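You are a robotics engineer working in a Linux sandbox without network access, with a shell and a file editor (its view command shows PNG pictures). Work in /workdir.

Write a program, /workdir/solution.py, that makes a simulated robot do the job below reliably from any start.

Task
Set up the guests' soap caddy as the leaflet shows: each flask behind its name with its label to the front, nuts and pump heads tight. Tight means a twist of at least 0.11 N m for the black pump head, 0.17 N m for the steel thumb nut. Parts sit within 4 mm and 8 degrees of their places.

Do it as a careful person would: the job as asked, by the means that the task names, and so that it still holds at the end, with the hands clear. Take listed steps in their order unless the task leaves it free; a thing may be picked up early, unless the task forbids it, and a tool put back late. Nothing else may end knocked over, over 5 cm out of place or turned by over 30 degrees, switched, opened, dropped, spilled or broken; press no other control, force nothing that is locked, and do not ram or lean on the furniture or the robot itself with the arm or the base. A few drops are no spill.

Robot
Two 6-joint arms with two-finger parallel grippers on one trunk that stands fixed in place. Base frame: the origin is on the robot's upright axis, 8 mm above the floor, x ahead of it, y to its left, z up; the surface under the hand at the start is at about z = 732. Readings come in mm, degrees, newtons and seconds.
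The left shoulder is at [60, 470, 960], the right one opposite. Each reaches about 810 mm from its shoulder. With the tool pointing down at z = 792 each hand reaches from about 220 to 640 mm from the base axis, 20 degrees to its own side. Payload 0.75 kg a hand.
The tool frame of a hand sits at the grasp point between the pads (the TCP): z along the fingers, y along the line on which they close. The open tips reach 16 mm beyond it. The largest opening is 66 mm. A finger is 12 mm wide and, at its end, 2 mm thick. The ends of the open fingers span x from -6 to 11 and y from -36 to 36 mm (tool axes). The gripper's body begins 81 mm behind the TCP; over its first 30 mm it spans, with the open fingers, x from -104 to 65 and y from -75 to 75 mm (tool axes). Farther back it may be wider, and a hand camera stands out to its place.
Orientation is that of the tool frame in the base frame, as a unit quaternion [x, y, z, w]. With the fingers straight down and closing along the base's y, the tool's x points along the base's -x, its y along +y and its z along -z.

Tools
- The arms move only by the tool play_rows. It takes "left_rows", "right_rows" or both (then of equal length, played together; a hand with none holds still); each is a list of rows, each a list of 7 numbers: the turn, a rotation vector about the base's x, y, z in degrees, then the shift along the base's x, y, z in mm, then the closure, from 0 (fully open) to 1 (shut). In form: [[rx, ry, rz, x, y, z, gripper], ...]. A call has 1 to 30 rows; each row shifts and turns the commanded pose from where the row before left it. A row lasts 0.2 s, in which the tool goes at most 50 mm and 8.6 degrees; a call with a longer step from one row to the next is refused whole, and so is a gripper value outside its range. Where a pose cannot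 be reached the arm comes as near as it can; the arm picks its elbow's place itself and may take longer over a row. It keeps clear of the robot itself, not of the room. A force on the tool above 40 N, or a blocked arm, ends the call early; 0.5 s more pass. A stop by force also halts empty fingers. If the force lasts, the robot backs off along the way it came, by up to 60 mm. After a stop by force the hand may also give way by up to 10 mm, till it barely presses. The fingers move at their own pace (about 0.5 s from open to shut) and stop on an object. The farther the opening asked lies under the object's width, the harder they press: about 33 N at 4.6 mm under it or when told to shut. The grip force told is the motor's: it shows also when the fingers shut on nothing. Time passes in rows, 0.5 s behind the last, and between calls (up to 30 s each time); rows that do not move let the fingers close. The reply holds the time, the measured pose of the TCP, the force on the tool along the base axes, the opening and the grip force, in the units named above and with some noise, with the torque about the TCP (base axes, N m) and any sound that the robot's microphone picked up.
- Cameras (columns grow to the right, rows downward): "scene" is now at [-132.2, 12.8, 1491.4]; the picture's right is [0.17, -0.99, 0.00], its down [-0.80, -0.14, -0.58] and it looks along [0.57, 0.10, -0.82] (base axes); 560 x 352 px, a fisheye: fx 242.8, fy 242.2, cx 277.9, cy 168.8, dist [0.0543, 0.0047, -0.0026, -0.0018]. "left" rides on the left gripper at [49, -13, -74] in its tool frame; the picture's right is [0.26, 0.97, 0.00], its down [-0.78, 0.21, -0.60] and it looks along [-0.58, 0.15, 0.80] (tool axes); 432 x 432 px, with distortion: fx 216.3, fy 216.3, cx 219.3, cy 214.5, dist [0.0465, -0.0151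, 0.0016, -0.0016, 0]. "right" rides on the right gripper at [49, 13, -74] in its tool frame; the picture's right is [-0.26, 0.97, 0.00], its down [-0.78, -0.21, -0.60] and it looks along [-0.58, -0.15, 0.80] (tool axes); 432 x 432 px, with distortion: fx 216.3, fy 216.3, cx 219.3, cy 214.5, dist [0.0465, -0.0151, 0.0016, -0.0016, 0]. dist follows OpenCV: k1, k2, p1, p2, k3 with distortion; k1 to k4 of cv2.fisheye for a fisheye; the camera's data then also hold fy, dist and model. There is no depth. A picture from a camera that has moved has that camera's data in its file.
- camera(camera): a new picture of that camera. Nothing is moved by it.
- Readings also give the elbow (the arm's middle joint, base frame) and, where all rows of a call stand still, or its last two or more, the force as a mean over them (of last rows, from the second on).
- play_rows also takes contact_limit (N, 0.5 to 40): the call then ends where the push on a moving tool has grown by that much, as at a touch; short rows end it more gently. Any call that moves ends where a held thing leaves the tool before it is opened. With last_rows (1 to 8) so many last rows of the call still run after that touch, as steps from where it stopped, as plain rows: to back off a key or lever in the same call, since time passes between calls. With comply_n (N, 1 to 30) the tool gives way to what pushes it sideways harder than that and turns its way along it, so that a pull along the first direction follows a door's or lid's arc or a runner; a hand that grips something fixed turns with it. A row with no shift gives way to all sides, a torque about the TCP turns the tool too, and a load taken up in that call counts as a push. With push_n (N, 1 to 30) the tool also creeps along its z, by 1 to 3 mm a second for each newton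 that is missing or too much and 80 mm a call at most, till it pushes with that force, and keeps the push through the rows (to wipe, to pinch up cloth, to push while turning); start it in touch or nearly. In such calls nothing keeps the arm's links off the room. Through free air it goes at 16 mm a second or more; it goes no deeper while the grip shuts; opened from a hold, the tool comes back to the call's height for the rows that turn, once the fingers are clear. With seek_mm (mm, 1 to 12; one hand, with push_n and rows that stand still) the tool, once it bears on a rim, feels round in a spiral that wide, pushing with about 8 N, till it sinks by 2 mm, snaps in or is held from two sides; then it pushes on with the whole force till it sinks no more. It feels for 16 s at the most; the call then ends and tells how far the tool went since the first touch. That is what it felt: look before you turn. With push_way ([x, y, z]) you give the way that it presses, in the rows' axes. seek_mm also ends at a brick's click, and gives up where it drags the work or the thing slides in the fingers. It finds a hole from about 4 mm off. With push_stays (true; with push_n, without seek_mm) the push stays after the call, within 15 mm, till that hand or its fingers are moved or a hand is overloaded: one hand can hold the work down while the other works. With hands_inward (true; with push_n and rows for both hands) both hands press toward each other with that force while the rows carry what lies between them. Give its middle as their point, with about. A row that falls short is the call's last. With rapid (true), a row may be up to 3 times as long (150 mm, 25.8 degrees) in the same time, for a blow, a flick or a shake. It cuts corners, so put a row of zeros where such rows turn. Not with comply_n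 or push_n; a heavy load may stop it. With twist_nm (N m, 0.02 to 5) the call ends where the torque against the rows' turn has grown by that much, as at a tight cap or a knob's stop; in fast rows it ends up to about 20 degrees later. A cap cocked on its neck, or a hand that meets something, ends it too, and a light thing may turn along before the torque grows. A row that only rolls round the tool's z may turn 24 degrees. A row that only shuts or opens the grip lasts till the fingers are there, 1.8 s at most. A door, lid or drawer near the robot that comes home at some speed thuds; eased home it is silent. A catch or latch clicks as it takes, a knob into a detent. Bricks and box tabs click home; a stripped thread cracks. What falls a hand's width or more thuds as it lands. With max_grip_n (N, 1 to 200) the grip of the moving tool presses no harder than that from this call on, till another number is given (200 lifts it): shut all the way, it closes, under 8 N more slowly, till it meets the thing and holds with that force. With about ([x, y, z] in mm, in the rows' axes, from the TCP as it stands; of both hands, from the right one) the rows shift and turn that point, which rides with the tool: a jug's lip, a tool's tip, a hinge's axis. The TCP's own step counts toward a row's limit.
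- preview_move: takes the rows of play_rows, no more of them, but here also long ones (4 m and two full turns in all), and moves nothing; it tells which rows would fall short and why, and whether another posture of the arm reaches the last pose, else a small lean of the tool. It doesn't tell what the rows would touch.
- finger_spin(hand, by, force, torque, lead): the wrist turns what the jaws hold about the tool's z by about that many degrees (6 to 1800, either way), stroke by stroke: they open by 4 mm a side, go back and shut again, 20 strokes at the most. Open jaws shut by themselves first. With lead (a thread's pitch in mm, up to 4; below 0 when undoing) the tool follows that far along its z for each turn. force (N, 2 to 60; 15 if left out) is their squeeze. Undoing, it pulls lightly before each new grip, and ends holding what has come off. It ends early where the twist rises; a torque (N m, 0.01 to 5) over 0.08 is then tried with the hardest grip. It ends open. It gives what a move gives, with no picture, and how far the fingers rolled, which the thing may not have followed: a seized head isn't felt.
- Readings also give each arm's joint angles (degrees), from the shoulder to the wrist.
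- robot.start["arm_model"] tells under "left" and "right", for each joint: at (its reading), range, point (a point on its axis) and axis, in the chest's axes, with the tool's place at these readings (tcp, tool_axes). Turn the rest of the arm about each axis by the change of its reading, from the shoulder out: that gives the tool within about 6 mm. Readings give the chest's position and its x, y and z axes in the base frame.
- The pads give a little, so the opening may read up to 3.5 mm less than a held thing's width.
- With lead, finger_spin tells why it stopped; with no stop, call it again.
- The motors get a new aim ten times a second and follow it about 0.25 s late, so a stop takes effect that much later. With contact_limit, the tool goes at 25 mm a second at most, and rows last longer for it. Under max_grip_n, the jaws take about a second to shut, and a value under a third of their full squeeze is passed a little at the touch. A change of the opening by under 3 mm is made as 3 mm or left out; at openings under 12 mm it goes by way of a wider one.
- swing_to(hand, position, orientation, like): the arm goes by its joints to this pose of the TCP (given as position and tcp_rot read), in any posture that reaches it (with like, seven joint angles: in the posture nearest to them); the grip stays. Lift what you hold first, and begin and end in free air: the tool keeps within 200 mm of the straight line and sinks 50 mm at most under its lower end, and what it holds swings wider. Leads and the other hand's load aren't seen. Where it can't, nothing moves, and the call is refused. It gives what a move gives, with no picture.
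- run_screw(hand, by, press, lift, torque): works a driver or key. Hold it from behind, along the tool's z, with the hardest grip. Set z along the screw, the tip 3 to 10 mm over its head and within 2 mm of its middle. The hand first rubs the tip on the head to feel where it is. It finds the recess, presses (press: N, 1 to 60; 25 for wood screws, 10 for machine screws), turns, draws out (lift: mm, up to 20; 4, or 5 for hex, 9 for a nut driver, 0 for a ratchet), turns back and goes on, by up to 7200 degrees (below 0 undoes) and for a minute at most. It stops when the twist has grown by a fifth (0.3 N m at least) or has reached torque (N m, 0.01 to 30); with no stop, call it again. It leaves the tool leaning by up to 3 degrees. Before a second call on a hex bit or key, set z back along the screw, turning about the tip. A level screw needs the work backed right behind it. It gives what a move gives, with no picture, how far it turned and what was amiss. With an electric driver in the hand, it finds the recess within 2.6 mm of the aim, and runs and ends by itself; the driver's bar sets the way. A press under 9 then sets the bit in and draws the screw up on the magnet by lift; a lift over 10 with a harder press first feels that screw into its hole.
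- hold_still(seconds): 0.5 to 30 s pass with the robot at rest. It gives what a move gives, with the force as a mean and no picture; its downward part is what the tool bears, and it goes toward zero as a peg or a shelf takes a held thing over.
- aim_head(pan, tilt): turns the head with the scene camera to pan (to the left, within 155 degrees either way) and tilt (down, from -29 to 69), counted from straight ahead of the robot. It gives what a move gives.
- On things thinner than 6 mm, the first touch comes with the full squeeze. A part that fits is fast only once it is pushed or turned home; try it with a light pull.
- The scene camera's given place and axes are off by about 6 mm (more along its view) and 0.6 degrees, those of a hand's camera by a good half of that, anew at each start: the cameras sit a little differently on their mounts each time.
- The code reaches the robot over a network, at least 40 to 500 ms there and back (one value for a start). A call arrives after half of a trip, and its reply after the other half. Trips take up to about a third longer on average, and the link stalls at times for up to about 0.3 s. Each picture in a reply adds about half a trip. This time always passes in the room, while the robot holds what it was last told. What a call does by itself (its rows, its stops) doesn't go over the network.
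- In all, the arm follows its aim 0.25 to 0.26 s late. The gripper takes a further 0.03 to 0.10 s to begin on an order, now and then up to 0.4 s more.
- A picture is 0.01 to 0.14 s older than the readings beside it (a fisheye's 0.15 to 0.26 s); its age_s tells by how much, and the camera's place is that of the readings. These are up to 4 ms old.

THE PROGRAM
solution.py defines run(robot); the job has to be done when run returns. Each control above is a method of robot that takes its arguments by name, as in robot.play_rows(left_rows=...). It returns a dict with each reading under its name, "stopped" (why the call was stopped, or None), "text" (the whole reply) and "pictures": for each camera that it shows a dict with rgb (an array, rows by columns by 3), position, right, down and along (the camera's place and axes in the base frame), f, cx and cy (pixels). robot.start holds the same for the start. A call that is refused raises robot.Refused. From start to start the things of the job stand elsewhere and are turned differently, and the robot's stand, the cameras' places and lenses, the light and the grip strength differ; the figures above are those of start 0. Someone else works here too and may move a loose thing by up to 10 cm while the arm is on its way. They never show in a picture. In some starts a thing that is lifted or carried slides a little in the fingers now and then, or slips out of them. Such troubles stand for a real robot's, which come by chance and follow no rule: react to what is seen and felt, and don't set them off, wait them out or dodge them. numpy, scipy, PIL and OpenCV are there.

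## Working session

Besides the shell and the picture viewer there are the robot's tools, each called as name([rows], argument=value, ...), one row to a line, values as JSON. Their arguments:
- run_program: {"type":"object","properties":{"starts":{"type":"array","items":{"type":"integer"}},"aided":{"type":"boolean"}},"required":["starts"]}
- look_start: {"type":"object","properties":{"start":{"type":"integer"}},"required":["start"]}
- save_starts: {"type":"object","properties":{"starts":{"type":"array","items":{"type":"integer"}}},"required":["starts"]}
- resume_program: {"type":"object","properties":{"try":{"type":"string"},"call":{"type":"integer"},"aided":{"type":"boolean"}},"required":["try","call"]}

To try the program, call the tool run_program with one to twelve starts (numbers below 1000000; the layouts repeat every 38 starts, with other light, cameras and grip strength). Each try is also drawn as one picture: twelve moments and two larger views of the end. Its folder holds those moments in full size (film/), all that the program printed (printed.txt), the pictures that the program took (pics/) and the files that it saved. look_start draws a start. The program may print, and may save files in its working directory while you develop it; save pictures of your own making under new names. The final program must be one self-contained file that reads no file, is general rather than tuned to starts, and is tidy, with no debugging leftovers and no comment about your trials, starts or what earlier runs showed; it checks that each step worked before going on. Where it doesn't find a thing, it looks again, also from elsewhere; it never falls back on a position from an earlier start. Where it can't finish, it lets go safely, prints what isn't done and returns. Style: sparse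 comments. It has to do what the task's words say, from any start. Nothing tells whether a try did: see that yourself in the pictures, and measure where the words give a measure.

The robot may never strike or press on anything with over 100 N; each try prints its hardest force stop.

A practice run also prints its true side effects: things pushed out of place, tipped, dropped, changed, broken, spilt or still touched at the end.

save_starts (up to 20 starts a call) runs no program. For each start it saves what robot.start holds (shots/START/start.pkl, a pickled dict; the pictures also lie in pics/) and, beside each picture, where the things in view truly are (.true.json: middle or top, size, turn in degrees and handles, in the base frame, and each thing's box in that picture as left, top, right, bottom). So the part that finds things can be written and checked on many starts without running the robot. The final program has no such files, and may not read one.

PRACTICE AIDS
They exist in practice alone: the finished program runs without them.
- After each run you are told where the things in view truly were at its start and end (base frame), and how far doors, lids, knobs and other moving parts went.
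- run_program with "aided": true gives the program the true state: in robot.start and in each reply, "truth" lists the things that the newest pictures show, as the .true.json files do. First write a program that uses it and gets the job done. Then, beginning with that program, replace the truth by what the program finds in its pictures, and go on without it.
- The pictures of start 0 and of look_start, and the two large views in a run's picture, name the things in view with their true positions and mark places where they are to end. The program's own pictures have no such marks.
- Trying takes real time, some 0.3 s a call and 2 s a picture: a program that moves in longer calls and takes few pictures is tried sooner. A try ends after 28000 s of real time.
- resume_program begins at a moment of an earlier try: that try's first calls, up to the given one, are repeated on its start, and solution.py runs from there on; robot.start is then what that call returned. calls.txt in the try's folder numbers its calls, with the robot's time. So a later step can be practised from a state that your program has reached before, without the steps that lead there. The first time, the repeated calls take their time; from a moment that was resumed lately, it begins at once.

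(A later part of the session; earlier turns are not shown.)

```bash
cd /workdir; cat src/45_room.py src/47_plans.py
```

```text
# ---------------------------------------------------------------- room to move

def surface_points(solids, spacing=5):
    rng, points = np.random.default_rng(0), []
    for solid in solids:
        hull = ConvexHull(solid.points)
        found = [np.linspace(a, b, int(norm(a - b) / 2) + 2) for a, b in solid.ends]
        for corners in solid.points[hull.simplices]:
            area = norm(np.cross(corners[1] - corners[0], corners[2] - corners[0])) / 2
            found.append(rng.dirichlet((1, 1, 1), int(area / spacing ** 2)) @ corners)
        found = np.concatenate(found)
        for hole in solid.holes:
            found = found[(found @ hole.planes[:, :3].T + hole.planes[:, 3]).max(1) > 0.01]
        points.append(found[np.unique(np.round(found / spacing), axis=0, return_index=True)[1]])
    return np.concatenate(points)


class Bulk:
    """Convex pieces in the tool's frame, each with the distance that it should keep from things."""

    def __init__(self, opening, load=None):
        pieces = [(solid.points, 15) for solid in HAND]
        for side in (-1, 1):
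            tip, joint = box((-2, 9), (0, 2), (16,)), box((-6.5, 11.5), (1.5, 6.5), (3,))
            knuckle = box((-22, 21), (6, 25), (-40,))
            for points, want in ((np.r_[tip, joint], 2), (np.r_[joint, knuckle], 6),
                                 (np.r_[knuckle, box(27.5, (7, 26.5), (-79, -50))], 10)):
                pieces.append(((points + [0, opening / 2, 0]) * [1, side, 1], want))
        if load is not None:
            pieces.append((load, 12))
        planes = [np.unique(ConvexHull(points).equations.round(4), axis=0) for points, _ in pieces]
        self.planes = np.array([np.resize(k, (max(map(len, planes)), 4)) for k in planes], np.float32)
        self.corners = np.array([np.resize(points, (12, 3)) for points, _ in pieces])
        self.want = vec(*[want for _, want in pieces])


def hand_points(tool, opening):
    fingers = [(FINGER_POINTS + [0, opening / 2, 0]) * [1, side, 1] for side in (-1, 1)]
    return apply(tool, np.concatenate([HAND_POINTS, *fingers]))


def arm_points(hand, tool, opening):
    frames = arm_frames(hand, joints_for(hand, tool))
    return np.r_[hand_points(tool, opening), apply(frames[2], FOREARM_POINTS)]


POINTS = {name: surface_points(solids) for name, solids in SHAPES.items()}
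CORNERS = {name: box(*zip(points.min(0), points.max(0))) for name, points in POINTS.items()}
HAND_POINTS, FINGER_POINTS = surface_points(HAND, 12), surface_points(FINGERS[1])
FOREARM_POINTS = surface_points([Solid(box(60, 60, (-40, FOREARM)))], 20)
PLATFORM_POINTS = surface_points([Solid(box((130, 175), 610, (770, 834)))], 8)


class Room:
    """What a hand has to keep clear of."""

    def __init__(self, world, without=(), more=()):
        clouds = [apply(world.pose(name), POINTS[name]) for name in world.things() if name not in without]
        points = np.concatenate([PLATFORM_POINTS, *clouds, *more])
        self.points = points[np.argsort(points[:, 2])].astype(np.float32)
        self.heights, self.floor = self.points[:, 2].copy(), world.pose("table")[2, 3]

    def gaps(self, bulk, tool):
        corners = apply(tool, bulk.corners)
        gaps = corners[..., 2].min(1) - self.floor
        near = self.points[np.searchsorted(self.heights, np.float32(self.floor + gaps.min() - 40)):]
        low, high = corners.min((0, 1)) - 40, corners.max((0, 1)) + 40
        near = near[(near[:, 1] > low[1]) & (near[:, 1] < high[1]) & (near[:, 0] > low[0]) & (near[:, 0] < high[0])]
        planes = (bulk.planes @ inverse(tool)).astype(np.float32)
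        return np.minimum(gaps, (planes[..., :3] @ near.T + planes[..., 3:]).max(1).min(1, initial=40))

    def crowding(self, bulk, tool, extra=0):
        gaps = self.gaps(bulk, tool)
        return BLOCKED if gaps.min() < 0 else np.sum(np.maximum(1 - gaps / (bulk.want + extra), 0) ** 2) * 3


def within_reach(hand, tool):
    """The tool pose, drawn toward the shoulder if it is too far."""
    wrist = tool[:3, 3] - tool[:3, 2] * HAND_LENGTH - SHOULDER[hand]
    excess = norm(wrist[:2]) - np.sqrt(max(584 ** 2 - wrist[2] ** 2, 1))
    return shift(*(-max(excess, 0) * unit(wrist[:2])), 0) @ tool


def route(world, room, bulk, hand, goal):
    """Joint angles along a clear way to a tool pose, by a lazily checked road map; None if there is none."""
    rng, scale, start = np.random.default_rng(0), vec(9, 9, 6, 3.5, 3.5, 1.6), world.pose(hand)
    nodes = [world.joints_at(hand, start), world.joints_at(hand, goal)]
    vias = [raised(end, height) for end in (start, goal) for height in (30, 70, 120, 180, 250)]
    vias += [end @ shift(0, 0, -back) for end in (start, goal) for back in (40, 100)]
    for share in np.clip(rng.uniform(-0.3, 1.3, 50), 0, 1):
        between = world.tool_at(hand, nodes[0] + share * (nodes[1] - nodes[0]))
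        vias.append(shift(rng.uniform((-130, -80, 0), (50, 80, 240))) @ between)
    vias = [within_reach(hand, via) for via in vias]
    nodes = np.array(nodes + [world.joints_at(hand, via) for via in vias if world.strain(hand, via) < BLOCKED])
    lengths = norm((nodes[:, None] - nodes) * scale, axis=2)
    tight = np.array([0, 0] + [room.crowding(bulk, world.tool_at(hand, q), 18) for q in nodes[2:]])
    costs, checked = lengths + 40 + 30 * (tight[:, None] + tight), {}

    def between(i, j, stride):
        return np.linspace(nodes[i], nodes[j], int(lengths[i, j] / stride) + 2)[1:]

    for _ in range(600):
        before, path = dijkstra(costs, indices=0, return_predecessors=True)[1], [1]
        while path[0] != 0:
            path.insert(0, before[path[0]])
        edges = list(zip(path, path[1:]))
        fresh = [edge for edge in edges if frozenset(edge) not in checked]
        if not fresh:
            clear = all(checked[frozenset(edge)] < BLOCKED for edge in edges)
            return np.concatenate([between(*edge, 45) for edge in edges]) if clear else None
        (i, j), total = fresh[0], 0
        for q in rng.permutation(between(i, j, 22)[:-1]):
            total += room.crowding(bulk, world.tool_at(hand, q), 18)
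            if total >= BLOCKED:
                break
        checked[frozenset((i, j))] = total
        costs[i, j] = costs[j, i] = costs[i, j] + 60 * total
    return None
# ---------------------------------------------------------------- choosing grips

# width: between the pads; opening: of the jaws around it; tips: height of the fingertips on the part.
# Heights over its seat: lift, from where it comes straight down; entry, where it can catch; inside, where it is past that.
Handling = namedtuple("Handling", "width opening tips lift entry inside", defaults=(0, 0, 0))
HANDLING = {"dish": Handling(1.5, 17.5, 6.5, 26, 5.5, 2.2), "flask": Handling(23, 43, 126.5, 56, 34.5, 29),
            "plate": Handling(42, 53, -3, 40, 21, 11.5), "nut": Handling(23, 37, 4.5, 25, 3, 1.5),
            "pump": Handling(31.5, 44, 4.5, 118, 8, 4), "pump's top": Handling(21, 34, 38.5),
            "pump's tube": Handling(3.5, 22, -35)}
Grip = namedtuple("Grip", "hand handling lean tool")
# aside: a shift that takes the part out from under something before it is lifted.
Move = namedtuple("Move", "cost grip holder local final aside", defaults=(BLOCKED, None, None, None, False, np.eye(4)))
LEANS = (0, 10, 20, 30, 38, 45, 52, -10, -20, -30, -38)
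FLAT_LEANS = (60, 70, 80, 90, 105, 120, 135, -50, -65, -80, -95, -115)
APPROACH = 56
NOZZLE = np.linspace((0, -12, 43), (0, -28, 40), 6)
bulk_for = functools.cache(Bulk)


def kind(name):
    return name.split()[-1]


def lift_from(holder, name):
    return 28 if holder in ("table", "rest") else HANDLING[kind(name)].lift


def backed(tool, distance):
    return tool @ shift(0, 0, -distance)


def hold_at(point, bearing, lean):
    """A tool pose that points toward the bearing as it leans, with its lowest fingertip corner level with the point."""
    rise = max((16 - PAD[2]) * np.cos(lean * RAD) + 5.5 * abs(np.sin(lean * RAD)), 5.5)
    return shift(point + rise * UP) @ spin(bearing) @ turn(0, -lean, 0) @ DOWNWARD @ shift(-PAD)


def holds(part):
    """Tool poses in the part's frame, with their leans, extra costs and the piece that is gripped."""
    tips = HANDLING[part].tips
    if part == "dish":
        for x, y, bearing, lean in itertools.product((-35, 0, 35), (-17.3, 17.3), (0, 180), LEANS):
            yield hold_at(vec(x, y, tips), bearing, lean), lean, abs(x) / 15, part
    elif part == "plate":
        for x, aslant, bearing, lean in itertools.product((-20, 0, 20), (-20, -14, -8, 0, 8, 14, 20), (0, 180), LEANS):
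            slanted = shift(x, 0, 3) @ turn(aslant, 0, 0) @ shift(0, 0, -3 - 0.27 * abs(aslant))
            yield slanted @ hold_at(tips * UP, bearing, lean), lean, abs(x) / 5 + abs(aslant) / 6, part
            if not aslant:
                yield hold_at(vec(x, 0, 2.8), bearing, lean), lean, abs(x) / 5 + 8, part
    else:
        for bearing, lean in itertools.product(range(0, 360, 15), LEANS + FLAT_LEANS):
            yield hold_at(tips * UP, bearing, lean), lean, (lean < 0) / 2, part
            if part == "pump":
                yield hold_at(HANDLING["pump's top"].tips * UP, bearing, lean), lean, (lean < 0) / 2 + 1, "pump's top"
            for lower in (0, 30) if part == "pump" and abs(lean) > 75 else ():
                yield hold_at((HANDLING["pump's tube"].tips - lower) * UP, bearing, lean), lean, 3 + lower / 30, "pump's tube"


def tipped(seat, grip, offset):
    """The dish over its seat with one corner low, the one across from the fingers and away from the shoulder."""
    corner = -np.sign(vec(apply(inverse(seat), SHOULDER[grip.hand])[0], grip.tool[1, 3], 0))
    return shift(offset * corner + 5 * UP) @ turn(-10 * corner[1], 3 * corner[0], 0)


def nozzle_gap(tool, opening):
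    """Between a pump's nozzle and the fingers of a tool that is given in the pump's frame."""
    fingers = bulk_for(opening).planes[len(HAND):]
    return (fingers[..., :3] @ apply(inverse(tool), NOZZLE).T + fingers[..., 3:]).max(1).min() - 3


@functools.cache
def ways_to_hold(name):
    """Grips with their costs."""
    found = []
    for tool, lean, cost, piece in holds(kind(name)):
        handling = HANDLING[piece]
        planes, own = bulk_for(handling.opening).planes, apply(inverse(tool), POINTS[name][::3])
        if name in FLASKS + PUMPS and (planes[..., :3] @ own.T + planes[..., 3:]).max(1).min() < 1:
            continue
        if name in PUMPS:
            gap = min(nozzle_gap(backed(tool, k), handling.opening) for k in (0, 15, 30, 45))
            if gap < 3.5 or nozzle_gap(tool, handling.width) < 1.5:
                continue
            cost += max(9 - gap, 0) / 8
        cost += 2.2 + abs(lean) / 40 if lean in FLAT_LEANS else (lean / 40) ** 2
        found += [(cost, Grip(hand, handling, lean, tool)) for hand in HANDS]
    return found


def ranked(options):
    return sorted((option for option in options if option[0] < BLOCKED), key=lambda option: option[0])


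def some(options, count):
    """The best of the ranked options and a sample of the rest."""
    return options[:count] + options[count::len(options) // count + 1]


def vacant(world, pose, but=None):
    return all(norm(world.pose(name)[:3, 3] - pose[:3, 3]) > 20 for name in world.things() if name != but)


def cheaper(*moves):
    return min(moves, key=lambda move: move.cost)


class Planner:
    """Finds a grip that takes a part from where it is to its seat, or else to a place in between."""

    def __init__(self, world, name, held=None):
        self.world, self.name, self.room = world, name, Room(world, [name])
        self.exits, self.leeway = ([], 4) if held else (self.ways_out(), 0)
        self.first = [(0, held)] if held else ranked(
            (self.direct(self.exits, [option]).cost, option[1]) for option in ways_to_hold(name))

    def ways_out(self):
        """The part's present place, with the shifts that free it."""
        here = Move(0, None, self.world.parent[self.name], self.world.local[self.name])
        own = apply(self.world.pose(self.name), POINTS[self.name])
        above = self.room.points[self.room.heights > own[:, 2].min() + 17]
        overhead, around, found = cKDTree(above[:, :2]), cKDTree(above), []
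        if here.holder not in ("table", "rest") or overhead.query(own[:, :2])[0].min() > 5:
            return [here]
        least, rise = min(around.query(own)[0].min() - 0.5, 5), 7 if self.name in PUMPS else 3
        for bearing in range(0, 360, 15):
            cost = 0
            for distance in range(4, 160, 4):
                aside = shift(apply(spin(bearing), (distance, 0, rise)))
                gap = around.query(apply(aside, own), distance_upper_bound=20)[0].min()
                cost += 0.08 + max(12 - gap, 0) / 40
                if gap < least:
                    break
                if overhead.query(apply(aside, own)[:, :2], distance_upper_bound=20)[0].min() > 18:
                    found.append(here._replace(cost=cost, aside=aside))
                    break
        return ranked(found)[:4] or [here._replace(cost=10)]

    def cost(self, grip, place):
        pose = self.world.pose(place.holder) @ place.local
        if place.final and self.name == "dish":
            pose = pose @ tipped(pose, grip, 3)
        tool, total, lift = pose @ grip.tool, place.cost, lift_from(place.holder, self.name)
        back = APPROACH * (not place.final or kind(self.name) in THREADS)
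        if tool[2, 2] > 0:
            return BLOCKED
        for at in (tool, raised(place.aside @ tool, lift), backed(tool, back)):
            if total < BLOCKED:
                total += 2 * self.world.strain(grip.hand, at)
        for at in (tool, raised(place.aside @ tool, 25), backed(tool, back / 2)):
            if total < BLOCKED:
                total += self.room.crowding(bulk_for(grip.handling.opening), raised(at, self.leeway))
        if place.final and self.name == "plate":
            total += (max(abs(tool[2, 1]) / RAD - 8, 0) / 2.5) ** 2
        if place.final and kind(self.name) in THREADS:
            total += min(self.world.strain(grip.hand, pose @ spin(-45) @ grip.tool), 0.5 if self.name in PUMPS else 3)
        return total

    def direct(self, places, grips=None, bound=BLOCKED):
        move = Move(bound)
        for cost, grip in self.first if grips is None else grips:
            for place in places:
                if cost + place.cost < move.cost:
                    move = cheaper(move, place._replace(cost=cost + self.cost(grip, place), grip=grip))
        return move

    def best(self, seats):
        lying = tilt_of(self.world.pose(self.name)) > 45
        if lying:
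            seats = seats + [stop._replace(cost=stop.cost + 2) for stop in some(self.stops(), 40)]
        move = self.direct(seats)
        if not self.first or move.cost < min(self.first[0][0], 6 * lying) + 3 + 3 * lying:
            return move
        options = [option for option in ways_to_hold(self.name) if option[0] < 5 and (option[1].lean > 55 or not lying)]
        last = ranked((self.direct(seats, [option], 12).cost, option[1]) for option in options)
        stops = self.free_spots(LYING.get(kind(self.name), [])) if lying else self.stops()
        for stop in some(stops, 150) if last else ():
            there = self.direct([stop], some(self.first, 7), move.cost - last[0][0] - 0.3)
            if there.grip:
                onward = self.direct([stop._replace(cost=0)], some(last, 40 if lying else 7), move.cost - there.cost)
                move = there._replace(cost=there.cost + onward.cost) if onward.grip else move
        return move

    def stops(self):
        """Where the part can be left upright for a while."""
        world, name = self.world, self.name
        if name == "plate" and "rest" in world.local:
            return [Move(4, None, "rest", shift(0, y, REST_TOP) @ spin(yaw)) for y in (0, -12, 12, -18, 18)
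                    for yaw in (0, 180)] + self.free_spots([np.eye(4)])
        if name not in PUMPS:
            return self.free_spots([np.eye(4)])
        return [Move(2, None, task.holder, task.local @ spin(yaw)) for task in STEPS[-1] for yaw in range(0, 360, 20)
                if vacant(world, world.pose(task.holder) @ task.local, name)]

    def free_spots(self, attitudes):
        """Places on the bare table, which cost more far away and close to other things."""
        tree, here, found = cKDTree(self.room.points[::3, :2]), self.world.pose(self.name)[:2, 3], []
        yaws = range(0, 360, 360 if self.name in NUTS else 45)
        for x, y in itertools.product(range(250, 580, 40), range(-600, 601, 40)):
            if cv2.pointPolygonTest(self.world.table_edge, (x, y), True) > 90:
                for attitude, yaw in itertools.product(attitudes, yaws):
                    spot = shift(x, y, 0) @ spin(yaw) @ attitude
                    gap = tree.query(apply(spot, POINTS[self.name][::7])[:, :2], distance_upper_bound=60)[0].min()
                    if gap > 20:
                        found.append(Move(2.5 + max(55 - gap, 0) / 15 + norm(here - (x, y)) / 600, None, "table", spot))
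        return ranked(found)


def best_stroke(world, name, options, wanted):
    """Of the grips with costs, the one that turns the part best clockwise, and how far it can."""
    room, pose, known = Room(world, [name]), world.pose(name), {}

    def possible(grip, angle):
        tool = spin(-angle) @ grip.tool
        key = (*grip[:3], round(heading(tool[:3, 1]) / 7.5) % 48)
        if key not in known:
            tools = [backed(pose @ tool, k) for k in (0, APPROACH / 2, APPROACH)]
            known[key] = (all(world.strain(grip.hand, at) < 0.9 for at in tools[::2])
                          and all(room.crowding(bulk_for(grip.handling.opening), at) < 1.5 for at in tools))
        return known[key]

    strokes = []
    for cost, grip in options:
        angle = next((k for k in np.arange(0, 250, 7.5) if not possible(grip, k)), 250) - 7.5
        strokes.append(((min(angle, wanted) + angle / 1000) / (1.5 + cost), grip, min(angle, wanted)))
    return max(strokes, key=lambda stroke: stroke[0])[1:]
```

```bash
cd /workdir; cat src/48_search.py src/50_arms.py
```

```text
# ---------------------------------------------------------------- searching the table

CELL = 3
GRID = np.stack(np.mgrid[120:930:CELL, -840:780:CELL], axis=-1).astype(np.float32)
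SYMMETRY = {"dish": 180, "plate": 180, "stand": 180, "flask": 90, "nut": 1}


def tint_of(name):
    finish = FINISHES[SHAPES[name][0].finish]
    return finish if finish in TINTS else None


def depth_map(picture, bodies, tint):
    """How far one sees past the known bodies; not at all where they have the tint that is sought."""
    rows, columns = picture.free.shape
    pixels = np.stack(np.meshgrid(np.arange(1.5, columns, 4), np.arange(1.5, rows, 4)), axis=-1)
    depth, finish, _ = cast(bodies, picture.pose[:3, 3], picture.rays(pixels))
    depth[np.array([name.split()[0] == tint for name in FINISHES])[finish]] = 0
    depth = np.minimum(depth, 2000).astype(np.float32).reshape(pixels.shape[:2])
    return cv2.resize(cv2.erode(depth, np.ones((3, 3))), (columns, rows), interpolation=cv2.INTER_NEAREST)


def plan_view(picture, depth, tint, height):
    """A picture laid on the grid at a height: where it shows, and its tint or its edges' doubled angles."""
    points = np.dstack([GRID, np.full(GRID.shape[:2], height, np.float32)])
    pixels = picture.project(points).astype(np.float32)
    shown = picture.shows(points) & (sample(depth, pixels) > norm(points - picture.pose[:3, 3], axis=2) - 5)
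    if tint:
        return shown, shown * sample(picture.tint(tint), pixels)
    tone = sample(picture.tone, cv2.resize(pixels, None, fx=2, fy=2)) * np.float32([1, 2, 2])
    slope = (cv2.Scharr(tone, cv2.CV_32F, 0, 1) + 1j * cv2.Scharr(tone, cv2.CV_32F, 1, 0)) / 32
    edges = np.sum(slope ** 2, axis=2) / (np.sum(np.abs(slope) ** 2, axis=2) + (0.012 + picture.grain) ** 2)
    return shown, shown * edges.reshape(len(GRID), 2, -1, 2).mean((1, 3))


def table_edge(views, floor):
    """The outline of the table top."""
    shown, bare = (sum(k) for k in zip(*[plan_view(*view, "bare", floor) for view in views]))
    bare = cv2.morphologyEx(np.uint8(bare > 0.45 * shown + 0.4), cv2.MORPH_OPEN, np.ones((7, 7)))
    return cv2.convexHull(GRID[bare == bare.max()])


def label_signs(picture, bodies, flask):
    """For each face of the first body: up to 1 if it shows a label, down to -1 if it is bare."""
    patch = np.stack(np.meshgrid(np.linspace(-11, 11, 5), -22.6, np.linspace(52, 92, 7)), axis=-1).reshape(-1, 3)
    eye, tint, signs = picture.pose[:3, 3], picture.tint(tint_of(flask)), np.zeros(4)
    for face in range(4):
        pose = bodies[0][1] @ spin(90 * face)
        points = apply(pose, patch)
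        rays = unit(points - eye)
        facing = np.mean(rays @ pose[:3, 1])
        seen = picture.shows(points) & (cast(bodies, eye, rays)[0] > norm(points - eye, axis=1) - 3)
        if facing > 0.08 and seen.mean() > 0.3:
            sign = np.clip(1.25 - 5 * sample(tint, picture.project(points[seen])).mean(), -1, 1)
            signs[face] = sign * seen.mean() * np.clip(4 * facing - 0.7 if sign > 0 else 3 * facing - 0.2, 0, 1)
    return signs


def stencil(name, attitude):
    """Level layers of points, with weights for a tint or with doubled angles for edges."""
    tint, solids = tint_of(name), SHAPES[name]
    if tint:
        solids = [solid for solid in solids if FINISHES[solid.finish] == tint]
        corners = apply(attitude, np.concatenate([solid.points for solid in solids]))
        low, high = corners.min(0), corners.max(0)
        plane = np.stack(np.mgrid[low[0] - 12:high[0] + 12:1.5, low[1] - 12:high[1] + 12:1.5, 0:1], axis=-1)[:, :, 0]
        planes = [plane + height * UP for height in low[2] + (high[2] - low[2]) * vec(0.12, 0.38, 0.64, 0.9)]
        own = apply(inverse(attitude), planes)
        inside = np.any([(own @ solid.planes[:, :3].T + solid.planes[:, 3]).max(3) < 0 for solid in solids], axis=0)
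        for plane, section in zip(planes, inside):
            ring = (cv2.distanceTransform(np.uint8(~section), cv2.DIST_L2, 3) < 7) & ~section
            weights = (section - (0.8 if name in PUMPS else 0.5) * ring * section.sum() / ring.sum()) / inside.sum()
            yield plane[0, 0, 2], plane[section | ring], weights[section | ring]
        return
    ends = apply(attitude, np.concatenate([solid.edges(apply(inverse(attitude), 1e4 * UP)) for solid in solids if solid.drawn]))
    ends = ends[np.abs(ends[:, 0, 2] - ends[:, 1, 2]) < 0.5]
    lines = [np.linspace(a, b, int(norm(a - b)) + 2) for a, b in ends]
    points, ways = np.concatenate([line[1:] for line in lines]), np.concatenate([np.diff(line, axis=0) for line in lines])
    weights = (unit(ways) @ [1j, -1, 0]) ** 2 * norm(ways, axis=1) / norm(ways, axis=1).sum()
    for height in np.unique(points[:, 2].round()):
        layer = points[:, 2].round() == height
        if layer.mean() > 0.15:
            yield height, points[layer], weights[layer]


def likely_poses(views, floor, area, name, attitude, count):
    """The places on the table where a thing in this attitude agrees best with (picture, depth map) views."""
    tint, layers, peaks = tint_of(name), [], []
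    for height, points, weights in stencil(name, attitude):
        shown, cue = (sum(k) for k in zip(*[plan_view(*view, tint, floor + height) for view in views]))
        fields = np.float32([cue.real, cue.imag, shown] / (shown + 1.5) ** (0.3 if tint else 1))
        layers.append((points, weights, [cv2.GaussianBlur(field, (0, 0), 0.6) for field in fields]))
    radius = max(norm(points[:, :2], axis=1).max() for points, _, _ in layers)
    period, half = SYMMETRY.get(kind(name), 360) if tilt_of(attitude) < 5 else 360, int(radius / CELL) + 1
    allowed = cv2.fillConvexPoly(np.zeros(GRID.shape[:2], np.float32), np.int32((area - GRID[0, 0])[..., ::-1] / CELL), 1)
    for yaw in np.linspace(0, period, int(period * RAD * radius / (10 if tint else 5 + radius / 60)) + 1, endpoint=False):
        score = np.zeros(GRID.shape[:2], np.float32)
        for points, weights, fields in layers:
            cells = tuple(np.rint(apply(spin(yaw), points)[:, :2].T / CELL).astype(int) + half)
            turned = weights * np.exp(2j * yaw * RAD * (not tint))
            for field, values in zip(fields, (turned.real, turned.imag, -0.08 * np.abs(weights))):
                kernel = np.zeros((2 * half + 1,) * 2, np.float32)
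                np.add.at(kernel, cells, values)
                score += cv2.filter2D(field, -1, kernel, borderType=cv2.BORDER_CONSTANT) if values.any() else 0
        score *= allowed
        for _ in range(count):
            i, j = np.unravel_index(score.argmax(), score.shape)
            peaks.append((score[i, j], GRID[i, j], yaw))
            score[max(i - 6, 0):i + 7, max(j - 6, 0):j + 7] = 0
    chosen = []
    for score, point, yaw in sorted(peaks, key=lambda peak: -peak[0]):
        if all(norm(point - at) > max(radius / 2, 18) or abs(wrap(yaw - turned, period)) > 30 for _, at, turned in chosen):
            chosen.append((score, point, yaw))
    return [(score, shift(*point, 0) @ spin(yaw) @ attitude) for score, point, yaw in chosen[:count]]
# ---------------------------------------------------------------- moving an arm

TOUCH = 9  # An upward force in N that the joints' friction does not reach.


class Setback(Exception):
    """A step did not work and has to be tried anew."""


def lead_for(hand, joints, way):
    """How far each joint's command has to lead it, against friction and weight, to move it this way."""
    frames = arm_frames(hand, joints)
    load = (frames[4][:2, 3] + frames[6][:2, 3]) / 2
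    friction = vec(0.13, 0.47 + 0.00165 * norm(load - frames[0][:2, 3]), 0.3, 0.15, 0.22, 0.1)
    return friction * (np.sign(way) - vec(0, 1, 1, 0, 0, 0))


class Arm:
    def __init__(self, rig, hand):
        self.rig, self.world, self.hand = rig, rig.world, hand
        self.lead, self.closure = lead_for(hand, self.joints, 0), 0.0

    @property
    def tool(self):
        return self.world.pose(self.hand)

    @property
    def opening(self):
        return self.rig.readings[self.hand + "_grip_width"]

    @property
    def twist(self):
        return self.rig.readings[self.hand + "_torque"][2]

    @property
    def pressure(self):
        return self.rig.readings[self.hand + "_wrist_force"][2]

    @property
    def joints(self):
        return joints_for(self.hand, self.world.reading[self.hand])

    def play(self, steps, **options):
        rows = [[*map(float, step), self.closure] for step in steps]
        for first in range(0, len(rows), 30):
            stopped = self.rig.call("play_rows", **{self.hand + "_rows": rows[first:first + 30]}, **options)
            if stopped:
                self.lead = np.zeros(6)
                return stopped
        return None

    def open_to(self, opening, **options):
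        self.closure = float(np.clip(1 - opening / FULL_OPENING, 0, 1))
        self.play(np.zeros((3, 6)), **options)

    def drive(self, targets, pace=30.0, care=0.9, touching=False, **options):
        """Moves through joint angles, leading each joint by its friction. Tells why it stopped early."""
        joints, lead, steps = self.joints, self.lead, []

        def advance(start, change, stride):
            step = step_between(*[arm_frames(self.hand, k)[-1] for k in (start, start + change)])
            count = int(max(norm(step[3:]) / stride, norm(step[:3]) / min(8, stride / 2))) + 1
            steps.extend([step / count] * count)

        for target in targets:
            if target[2] < min(JOINT_LOW[2] - 12, joints[2]):
                raise Setback(f"the {self.hand} hand cannot reach so far")
            change = wrap(target - joints)
            slack = (lead_for(self.hand, target, change) - lead) * care * (np.abs(change) > 0.02)
            early = slack * (np.abs(slack).max() > 0.45 and not touching)
            if early.any():
                advance(joints + lead, early, 35)
            advance(joints + lead + early, change + slack - early, pace)
            joints, lead = joints + change, lead + slack
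        stopped = self.play(steps + [np.zeros(6)] * 2, **options)
        if not stopped:
            short = wrap(joints - self.joints)
            self.lead = lead + short
            if not touching:
                moved = ((change - short) * np.sign(change) > 0.05) & (np.abs(change) > 0.02)
                low, high, moving = (lead_for(self.hand, joints, way) for way in (-1, 1, change))
                self.lead = np.where(moved, moving, np.clip(self.lead, low, high))
        return stopped

    def follow(self, path, **options):
        return self.drive([self.world.joints_at(self.hand, tool) for tool in path], **options)

    def miss(self, goal, point):
        """The turn that is missing to the goal, and the shift of a point in the tool's frame."""
        return np.r_[step_between(self.tool, goal)[:3], apply(goal, point) - apply(self.tool, point)]

    def trim(self, goal, point, sink=0.0, **options):
        """A fine move of a point toward the upright through its goal. The shoulder, which sticks most, only ever sinks."""
        weights, joints, step = vec(0.5, 0.5, 2, 3, 3, 0.1 + bool(sink)), self.joints, self.miss(goal, point)
        gain = np.linalg.solve(twists(apply(self.tool, point)), joint_twists(arm_frames(self.hand, joints)))
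        solver = np.linalg.pinv(gain * vec(1, bool(sink), 0, 1, 1, 1) * weights[:, None], 1e-4) * weights
        return self.drive([joints + solver @ np.r_[0.85 * step[:5], -sink]], care=0.8, **options)

    def lower(self, goal, point, entry, until):
        """Sinks a point toward its goal in short steps, each aimed anew. Tells whether it got low enough."""
        heights, waits = [-self.miss(goal, point)[5]], 0
        while len(heights) < 25 and heights[-1] > until:
            steps = 3 if heights[-1] < entry + 4 else 7
            if self.pressure > TOUCH or len(heights) > steps and heights[-1 - steps] - heights[-1] < 2:
                self.lead[1] += 0.3 * (1 if self.pressure > TOUCH else steps)
                break
            aiming = waits < 3 and entry + 1.5 < heights[-1] < entry + 7 and norm(self.miss(goal, point)[2:5]) > 0.9
            stopped = self.trim(goal, point, 0 if aiming else 2.7)
            if stopped:
                raise Setback(stopped)
            if aiming:
                heights, waits = [], waits + 1
            heights.append(-self.miss(goal, point)[5])
            self.rig.tried("step", self.miss(goal, point))
        return heights[-1] <= until

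    def seat(self, goal, point):
        """Takes a point that is past the entry down to the bottom."""
        for _ in range(5):
            height = -self.miss(goal, point)[5]
            if height > 6:
                self.follow([raised(goal, max(height - 8, 3))], pace=6, care=0.7)
        self.follow([raised(goal, -2)], pace=6, care=0.7, touching=True)

    def relax(self):
        """Stops pressing."""
        joints = self.joints
        lead = np.clip(self.lead, lead_for(self.hand, joints, -1), lead_for(self.hand, joints, 1))
        lead = (lead + lead_for(self.hand, joints, 0)) / 2
        step, self.lead = step_between(*[arm_frames(self.hand, joints + k)[-1] for k in (self.lead, lead)]), lead
        self.play([step / 3] * 3)

    def settle(self, goal, point, within, tries=4):
        """Brings a point of the tool's frame over its place at the goal."""
        for _ in range(tries):
            miss = self.miss(goal, point)
            if norm(miss[3:]) > 3 or norm(miss[:2]) > 1.2:
                stopped = self.follow([goal], care=0.85)
            elif norm(miss[2:5]) > within:
                stopped = self.trim(goal, point)
            else:
                return
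            if stopped:
                raise Setback(stopped)
            if self.pressure > TOUCH:
                goal = raised(goal, max(2 - self.miss(goal, point)[5], 0))
                self.follow([goal], care=0.85)


GOOD_FIT = 0.38


def support(match):
    return (match.score - GOOD_FIT) * match.length ** 0.5


def fits(name, match):
    """Whether a match shows the thing; None if it is out of view. A nut's lower edges fade into its shadow."""
    return bool(match.score > GOOD_FIT - 0.08 * (name in NUTS)) if match.length > 20 else None


def park_pose(hand):
    return shift(270, 410 * SIDE[hand], 1090) @ DOWNWARD


def other(hand):
    return HANDS[hand == "left"]


class Rig:
    """The robot, its latest readings and what is known of the world."""

    def __init__(self, robot):
        self.robot, self.world, self.readings, self.mounts = robot, World(), {}, dict(CAMERA_MOUNT)
        self.note(robot.start)
        self.arms = {hand: Arm(self, hand) for hand in HANDS}

    def note(self, readings):
        self.readings = readings
        for hand in HANDS:
            turned = Rotation.from_quat(readings[hand + "_tcp_rot"]).as_rotvec(degrees=True)
            self.world.read(hand, shift(readings[hand + "_position"]) @ turn(turned))

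    def call(self, control, **arguments):
        self.note(getattr(self.robot, control)(**arguments))
        return self.readings["stopped"]

    def snap(self, camera):
        return Picture(camera, self.robot.camera(camera=camera)["pictures"][camera], self.readings)

    def load(self, hand):
        return next(iter(self.world.children(hand)), None)

    def travel(self, hand, goal):
        world, arm, partner, load = self.world, self.arms[hand], self.arms[other(hand)], self.load(hand)
        if norm(step_between(arm.tool, goal)) < 12:
            return
        room = Room(world, [load], [arm_points(partner.hand, partner.tool, partner.opening)])
        bulk = Bulk(arm.opening, apply(world.local[load], CORNERS[load]) if load else None)
        way = route(world, room, bulk, hand, goal)
        if way is None:
            raise Setback(f"no clear way for the {hand} hand")
        stopped = arm.drive(way, pace=25 if load else 35)
        if stopped:
            raise Setback(stopped)

    def park(self, *hands):
        for hand in hands:
            if norm(step_between(self.arms[hand].tool, park_pose(hand))) > 40:
                self.travel(hand, park_pose(hand))

    def vantages(self, hand, points, subject=None):
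        """Poses of a free hand from which its camera sees the points, with costs and directions of view."""
        world, partner, middle = self.world, self.arms[other(hand)], np.mean(points, axis=0)
        room = Room(world, more=[arm_points(partner.hand, raised(partner.tool, k), FULL_OPENING) for k in (0, -50)])
        bulk, bodies = bulk_for(FULL_OPENING), self.bodies(hand, subject)[bool(subject):]
        for turned, lean, distance in itertools.product(range(-120, 121, 20), (0, 20, 35, 50, 62), (130, 170, 220, 280, 360)):
            bearing = heading(middle - SHOULDER[hand]) + turned
            tool = shift(middle) @ spin(bearing) @ turn(0, -lean, 0) @ DOWNWARD @ shift(0.2 * distance - 32, 0, -distance)
            cost = world.strain(hand, tool)
            if cost < 1.5 and room.gaps(bulk, tool).min() > 30 and abs(backed(tool, HAND_LENGTH)[1, 3]) < 640:
                eye = apply(tool, CAMERA_MOUNT[hand][:3, 3])
                hidden = cast(bodies, eye, unit(points - eye))[0] < norm(points - eye, axis=1) - 10
                cost += 4 * hidden.mean() + distance / 120 + abs(lean - 45) / 50 + (turned / 90) ** 2
                yield cost, hand, tool, unit(middle - eye)

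    def bodies(self, camera, first=None):
        names = sorted(self.world.things(), key=lambda name: name != first)
        bodies = [(SHAPES[name], self.world.pose(name)) for name in names] + [(PLATFORM, np.eye(4))]
        for hand, arm in self.arms.items():
            if hand != camera:
                frames = arm_frames(hand, joints_for(hand, arm.tool))
                bodies += finger_bodies(arm.tool, arm.opening) + [(HAND, arm.tool), (LINK, frames[1]), (LINK, frames[2])]
        return bodies

    def picture(self, camera):
        picture = self.snap(camera)
        if camera in HANDS:
            self.align(picture)
            picture.cover(finger_bodies(self.world.pose(camera), self.arms[camera].opening), 3)
        else:
            self.world.place("scene camera", picture.pose, (0.6, 0.6, 0.6, 5, 5, 8))
        return picture

    def align(self, picture):
        if picture.camera in HANDS:
            self.world.read(picture.camera, picture.given_pose @ inverse(self.mounts[picture.camera]))
        picture.pose = self.world.pose(picture.camera + " camera")

    def recalled(self, pictures):
        """Goes through earlier pictures, with the arms in the filter put where they were for each."""
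        latest = self.readings
        for picture in pictures:
            self.note(picture.readings)
            self.align(picture)
            yield picture
        self.note(latest)

    def gauge_camera(self, hand):
        """Finds a hand camera's place on its mount from the fingers in its picture."""
        world, name = self.world, hand + " camera"
        picture = self.snap(hand)
        self.mounts[hand] = world.local[name] = inverse(world.reading[hand]) @ picture.given_pose
        picture.pose, tool = world.pose(name), world.pose(hand)
        match = Match(picture, finger_bodies(tool, self.arms[hand].opening), tool, world.doubt(hand, name, tool), 2)
        if match.score > 0.3:
            world.correct(world.relative_gain(hand, name, tool), match.information, match.evidence)
        return match.score > 0.3

    def match(self, picture, name):
        camera, pose = picture.camera + " camera", self.world.pose(name)
        picture.pose = self.world.pose(camera)
        return Match(picture, self.bodies(picture.camera, name), pose, self.world.doubt(name, camera, pose))

    def accept(self, picture, name, match):
        camera = picture.camera + " camera"
        gain = self.world.relative_gain(name, camera, self.world.pose(name))
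        self.world.correct(gain, match.information, match.evidence)
        picture.pose = self.world.pose(camera)

    def fit(self, picture, name, lenient=True):
        """Corrects a thing's pose by the picture, allowing for a slip or a nudge if it fits badly."""
        world, match = self.world, self.match(picture, name)
        if lenient and match.length > 20 and match.score < 0.6 and world.parent[name] in ("table", "rest", *HANDS):
            covariance = world.covariance.copy()
            slip = (2, 7, 1, 2, 0.3, 1.5) if name in ("dish", "plate") else (2, 9, 2, 5, 0.3, 6)
            world.loosen(name, slip if world.parent[name] in HANDS else (0, 0, 4, 7, 7, 0))
            second = self.match(picture, name)
            if second.score > max(match.score + 0.15, 0.45) and second.length > 0.7 * match.length:
                match = second
            else:
                world.covariance = covariance
        if fits(name, match):
            self.accept(picture, name, match)
            if name in FLASKS:
                world.note_label(name, label_signs(picture, self.bodies(picture.camera, name), name))
        return match

    def look(self, camera, names):
        picture = self.picture(camera)
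        return picture, {name: self.fit(picture, name) for name in names}
```

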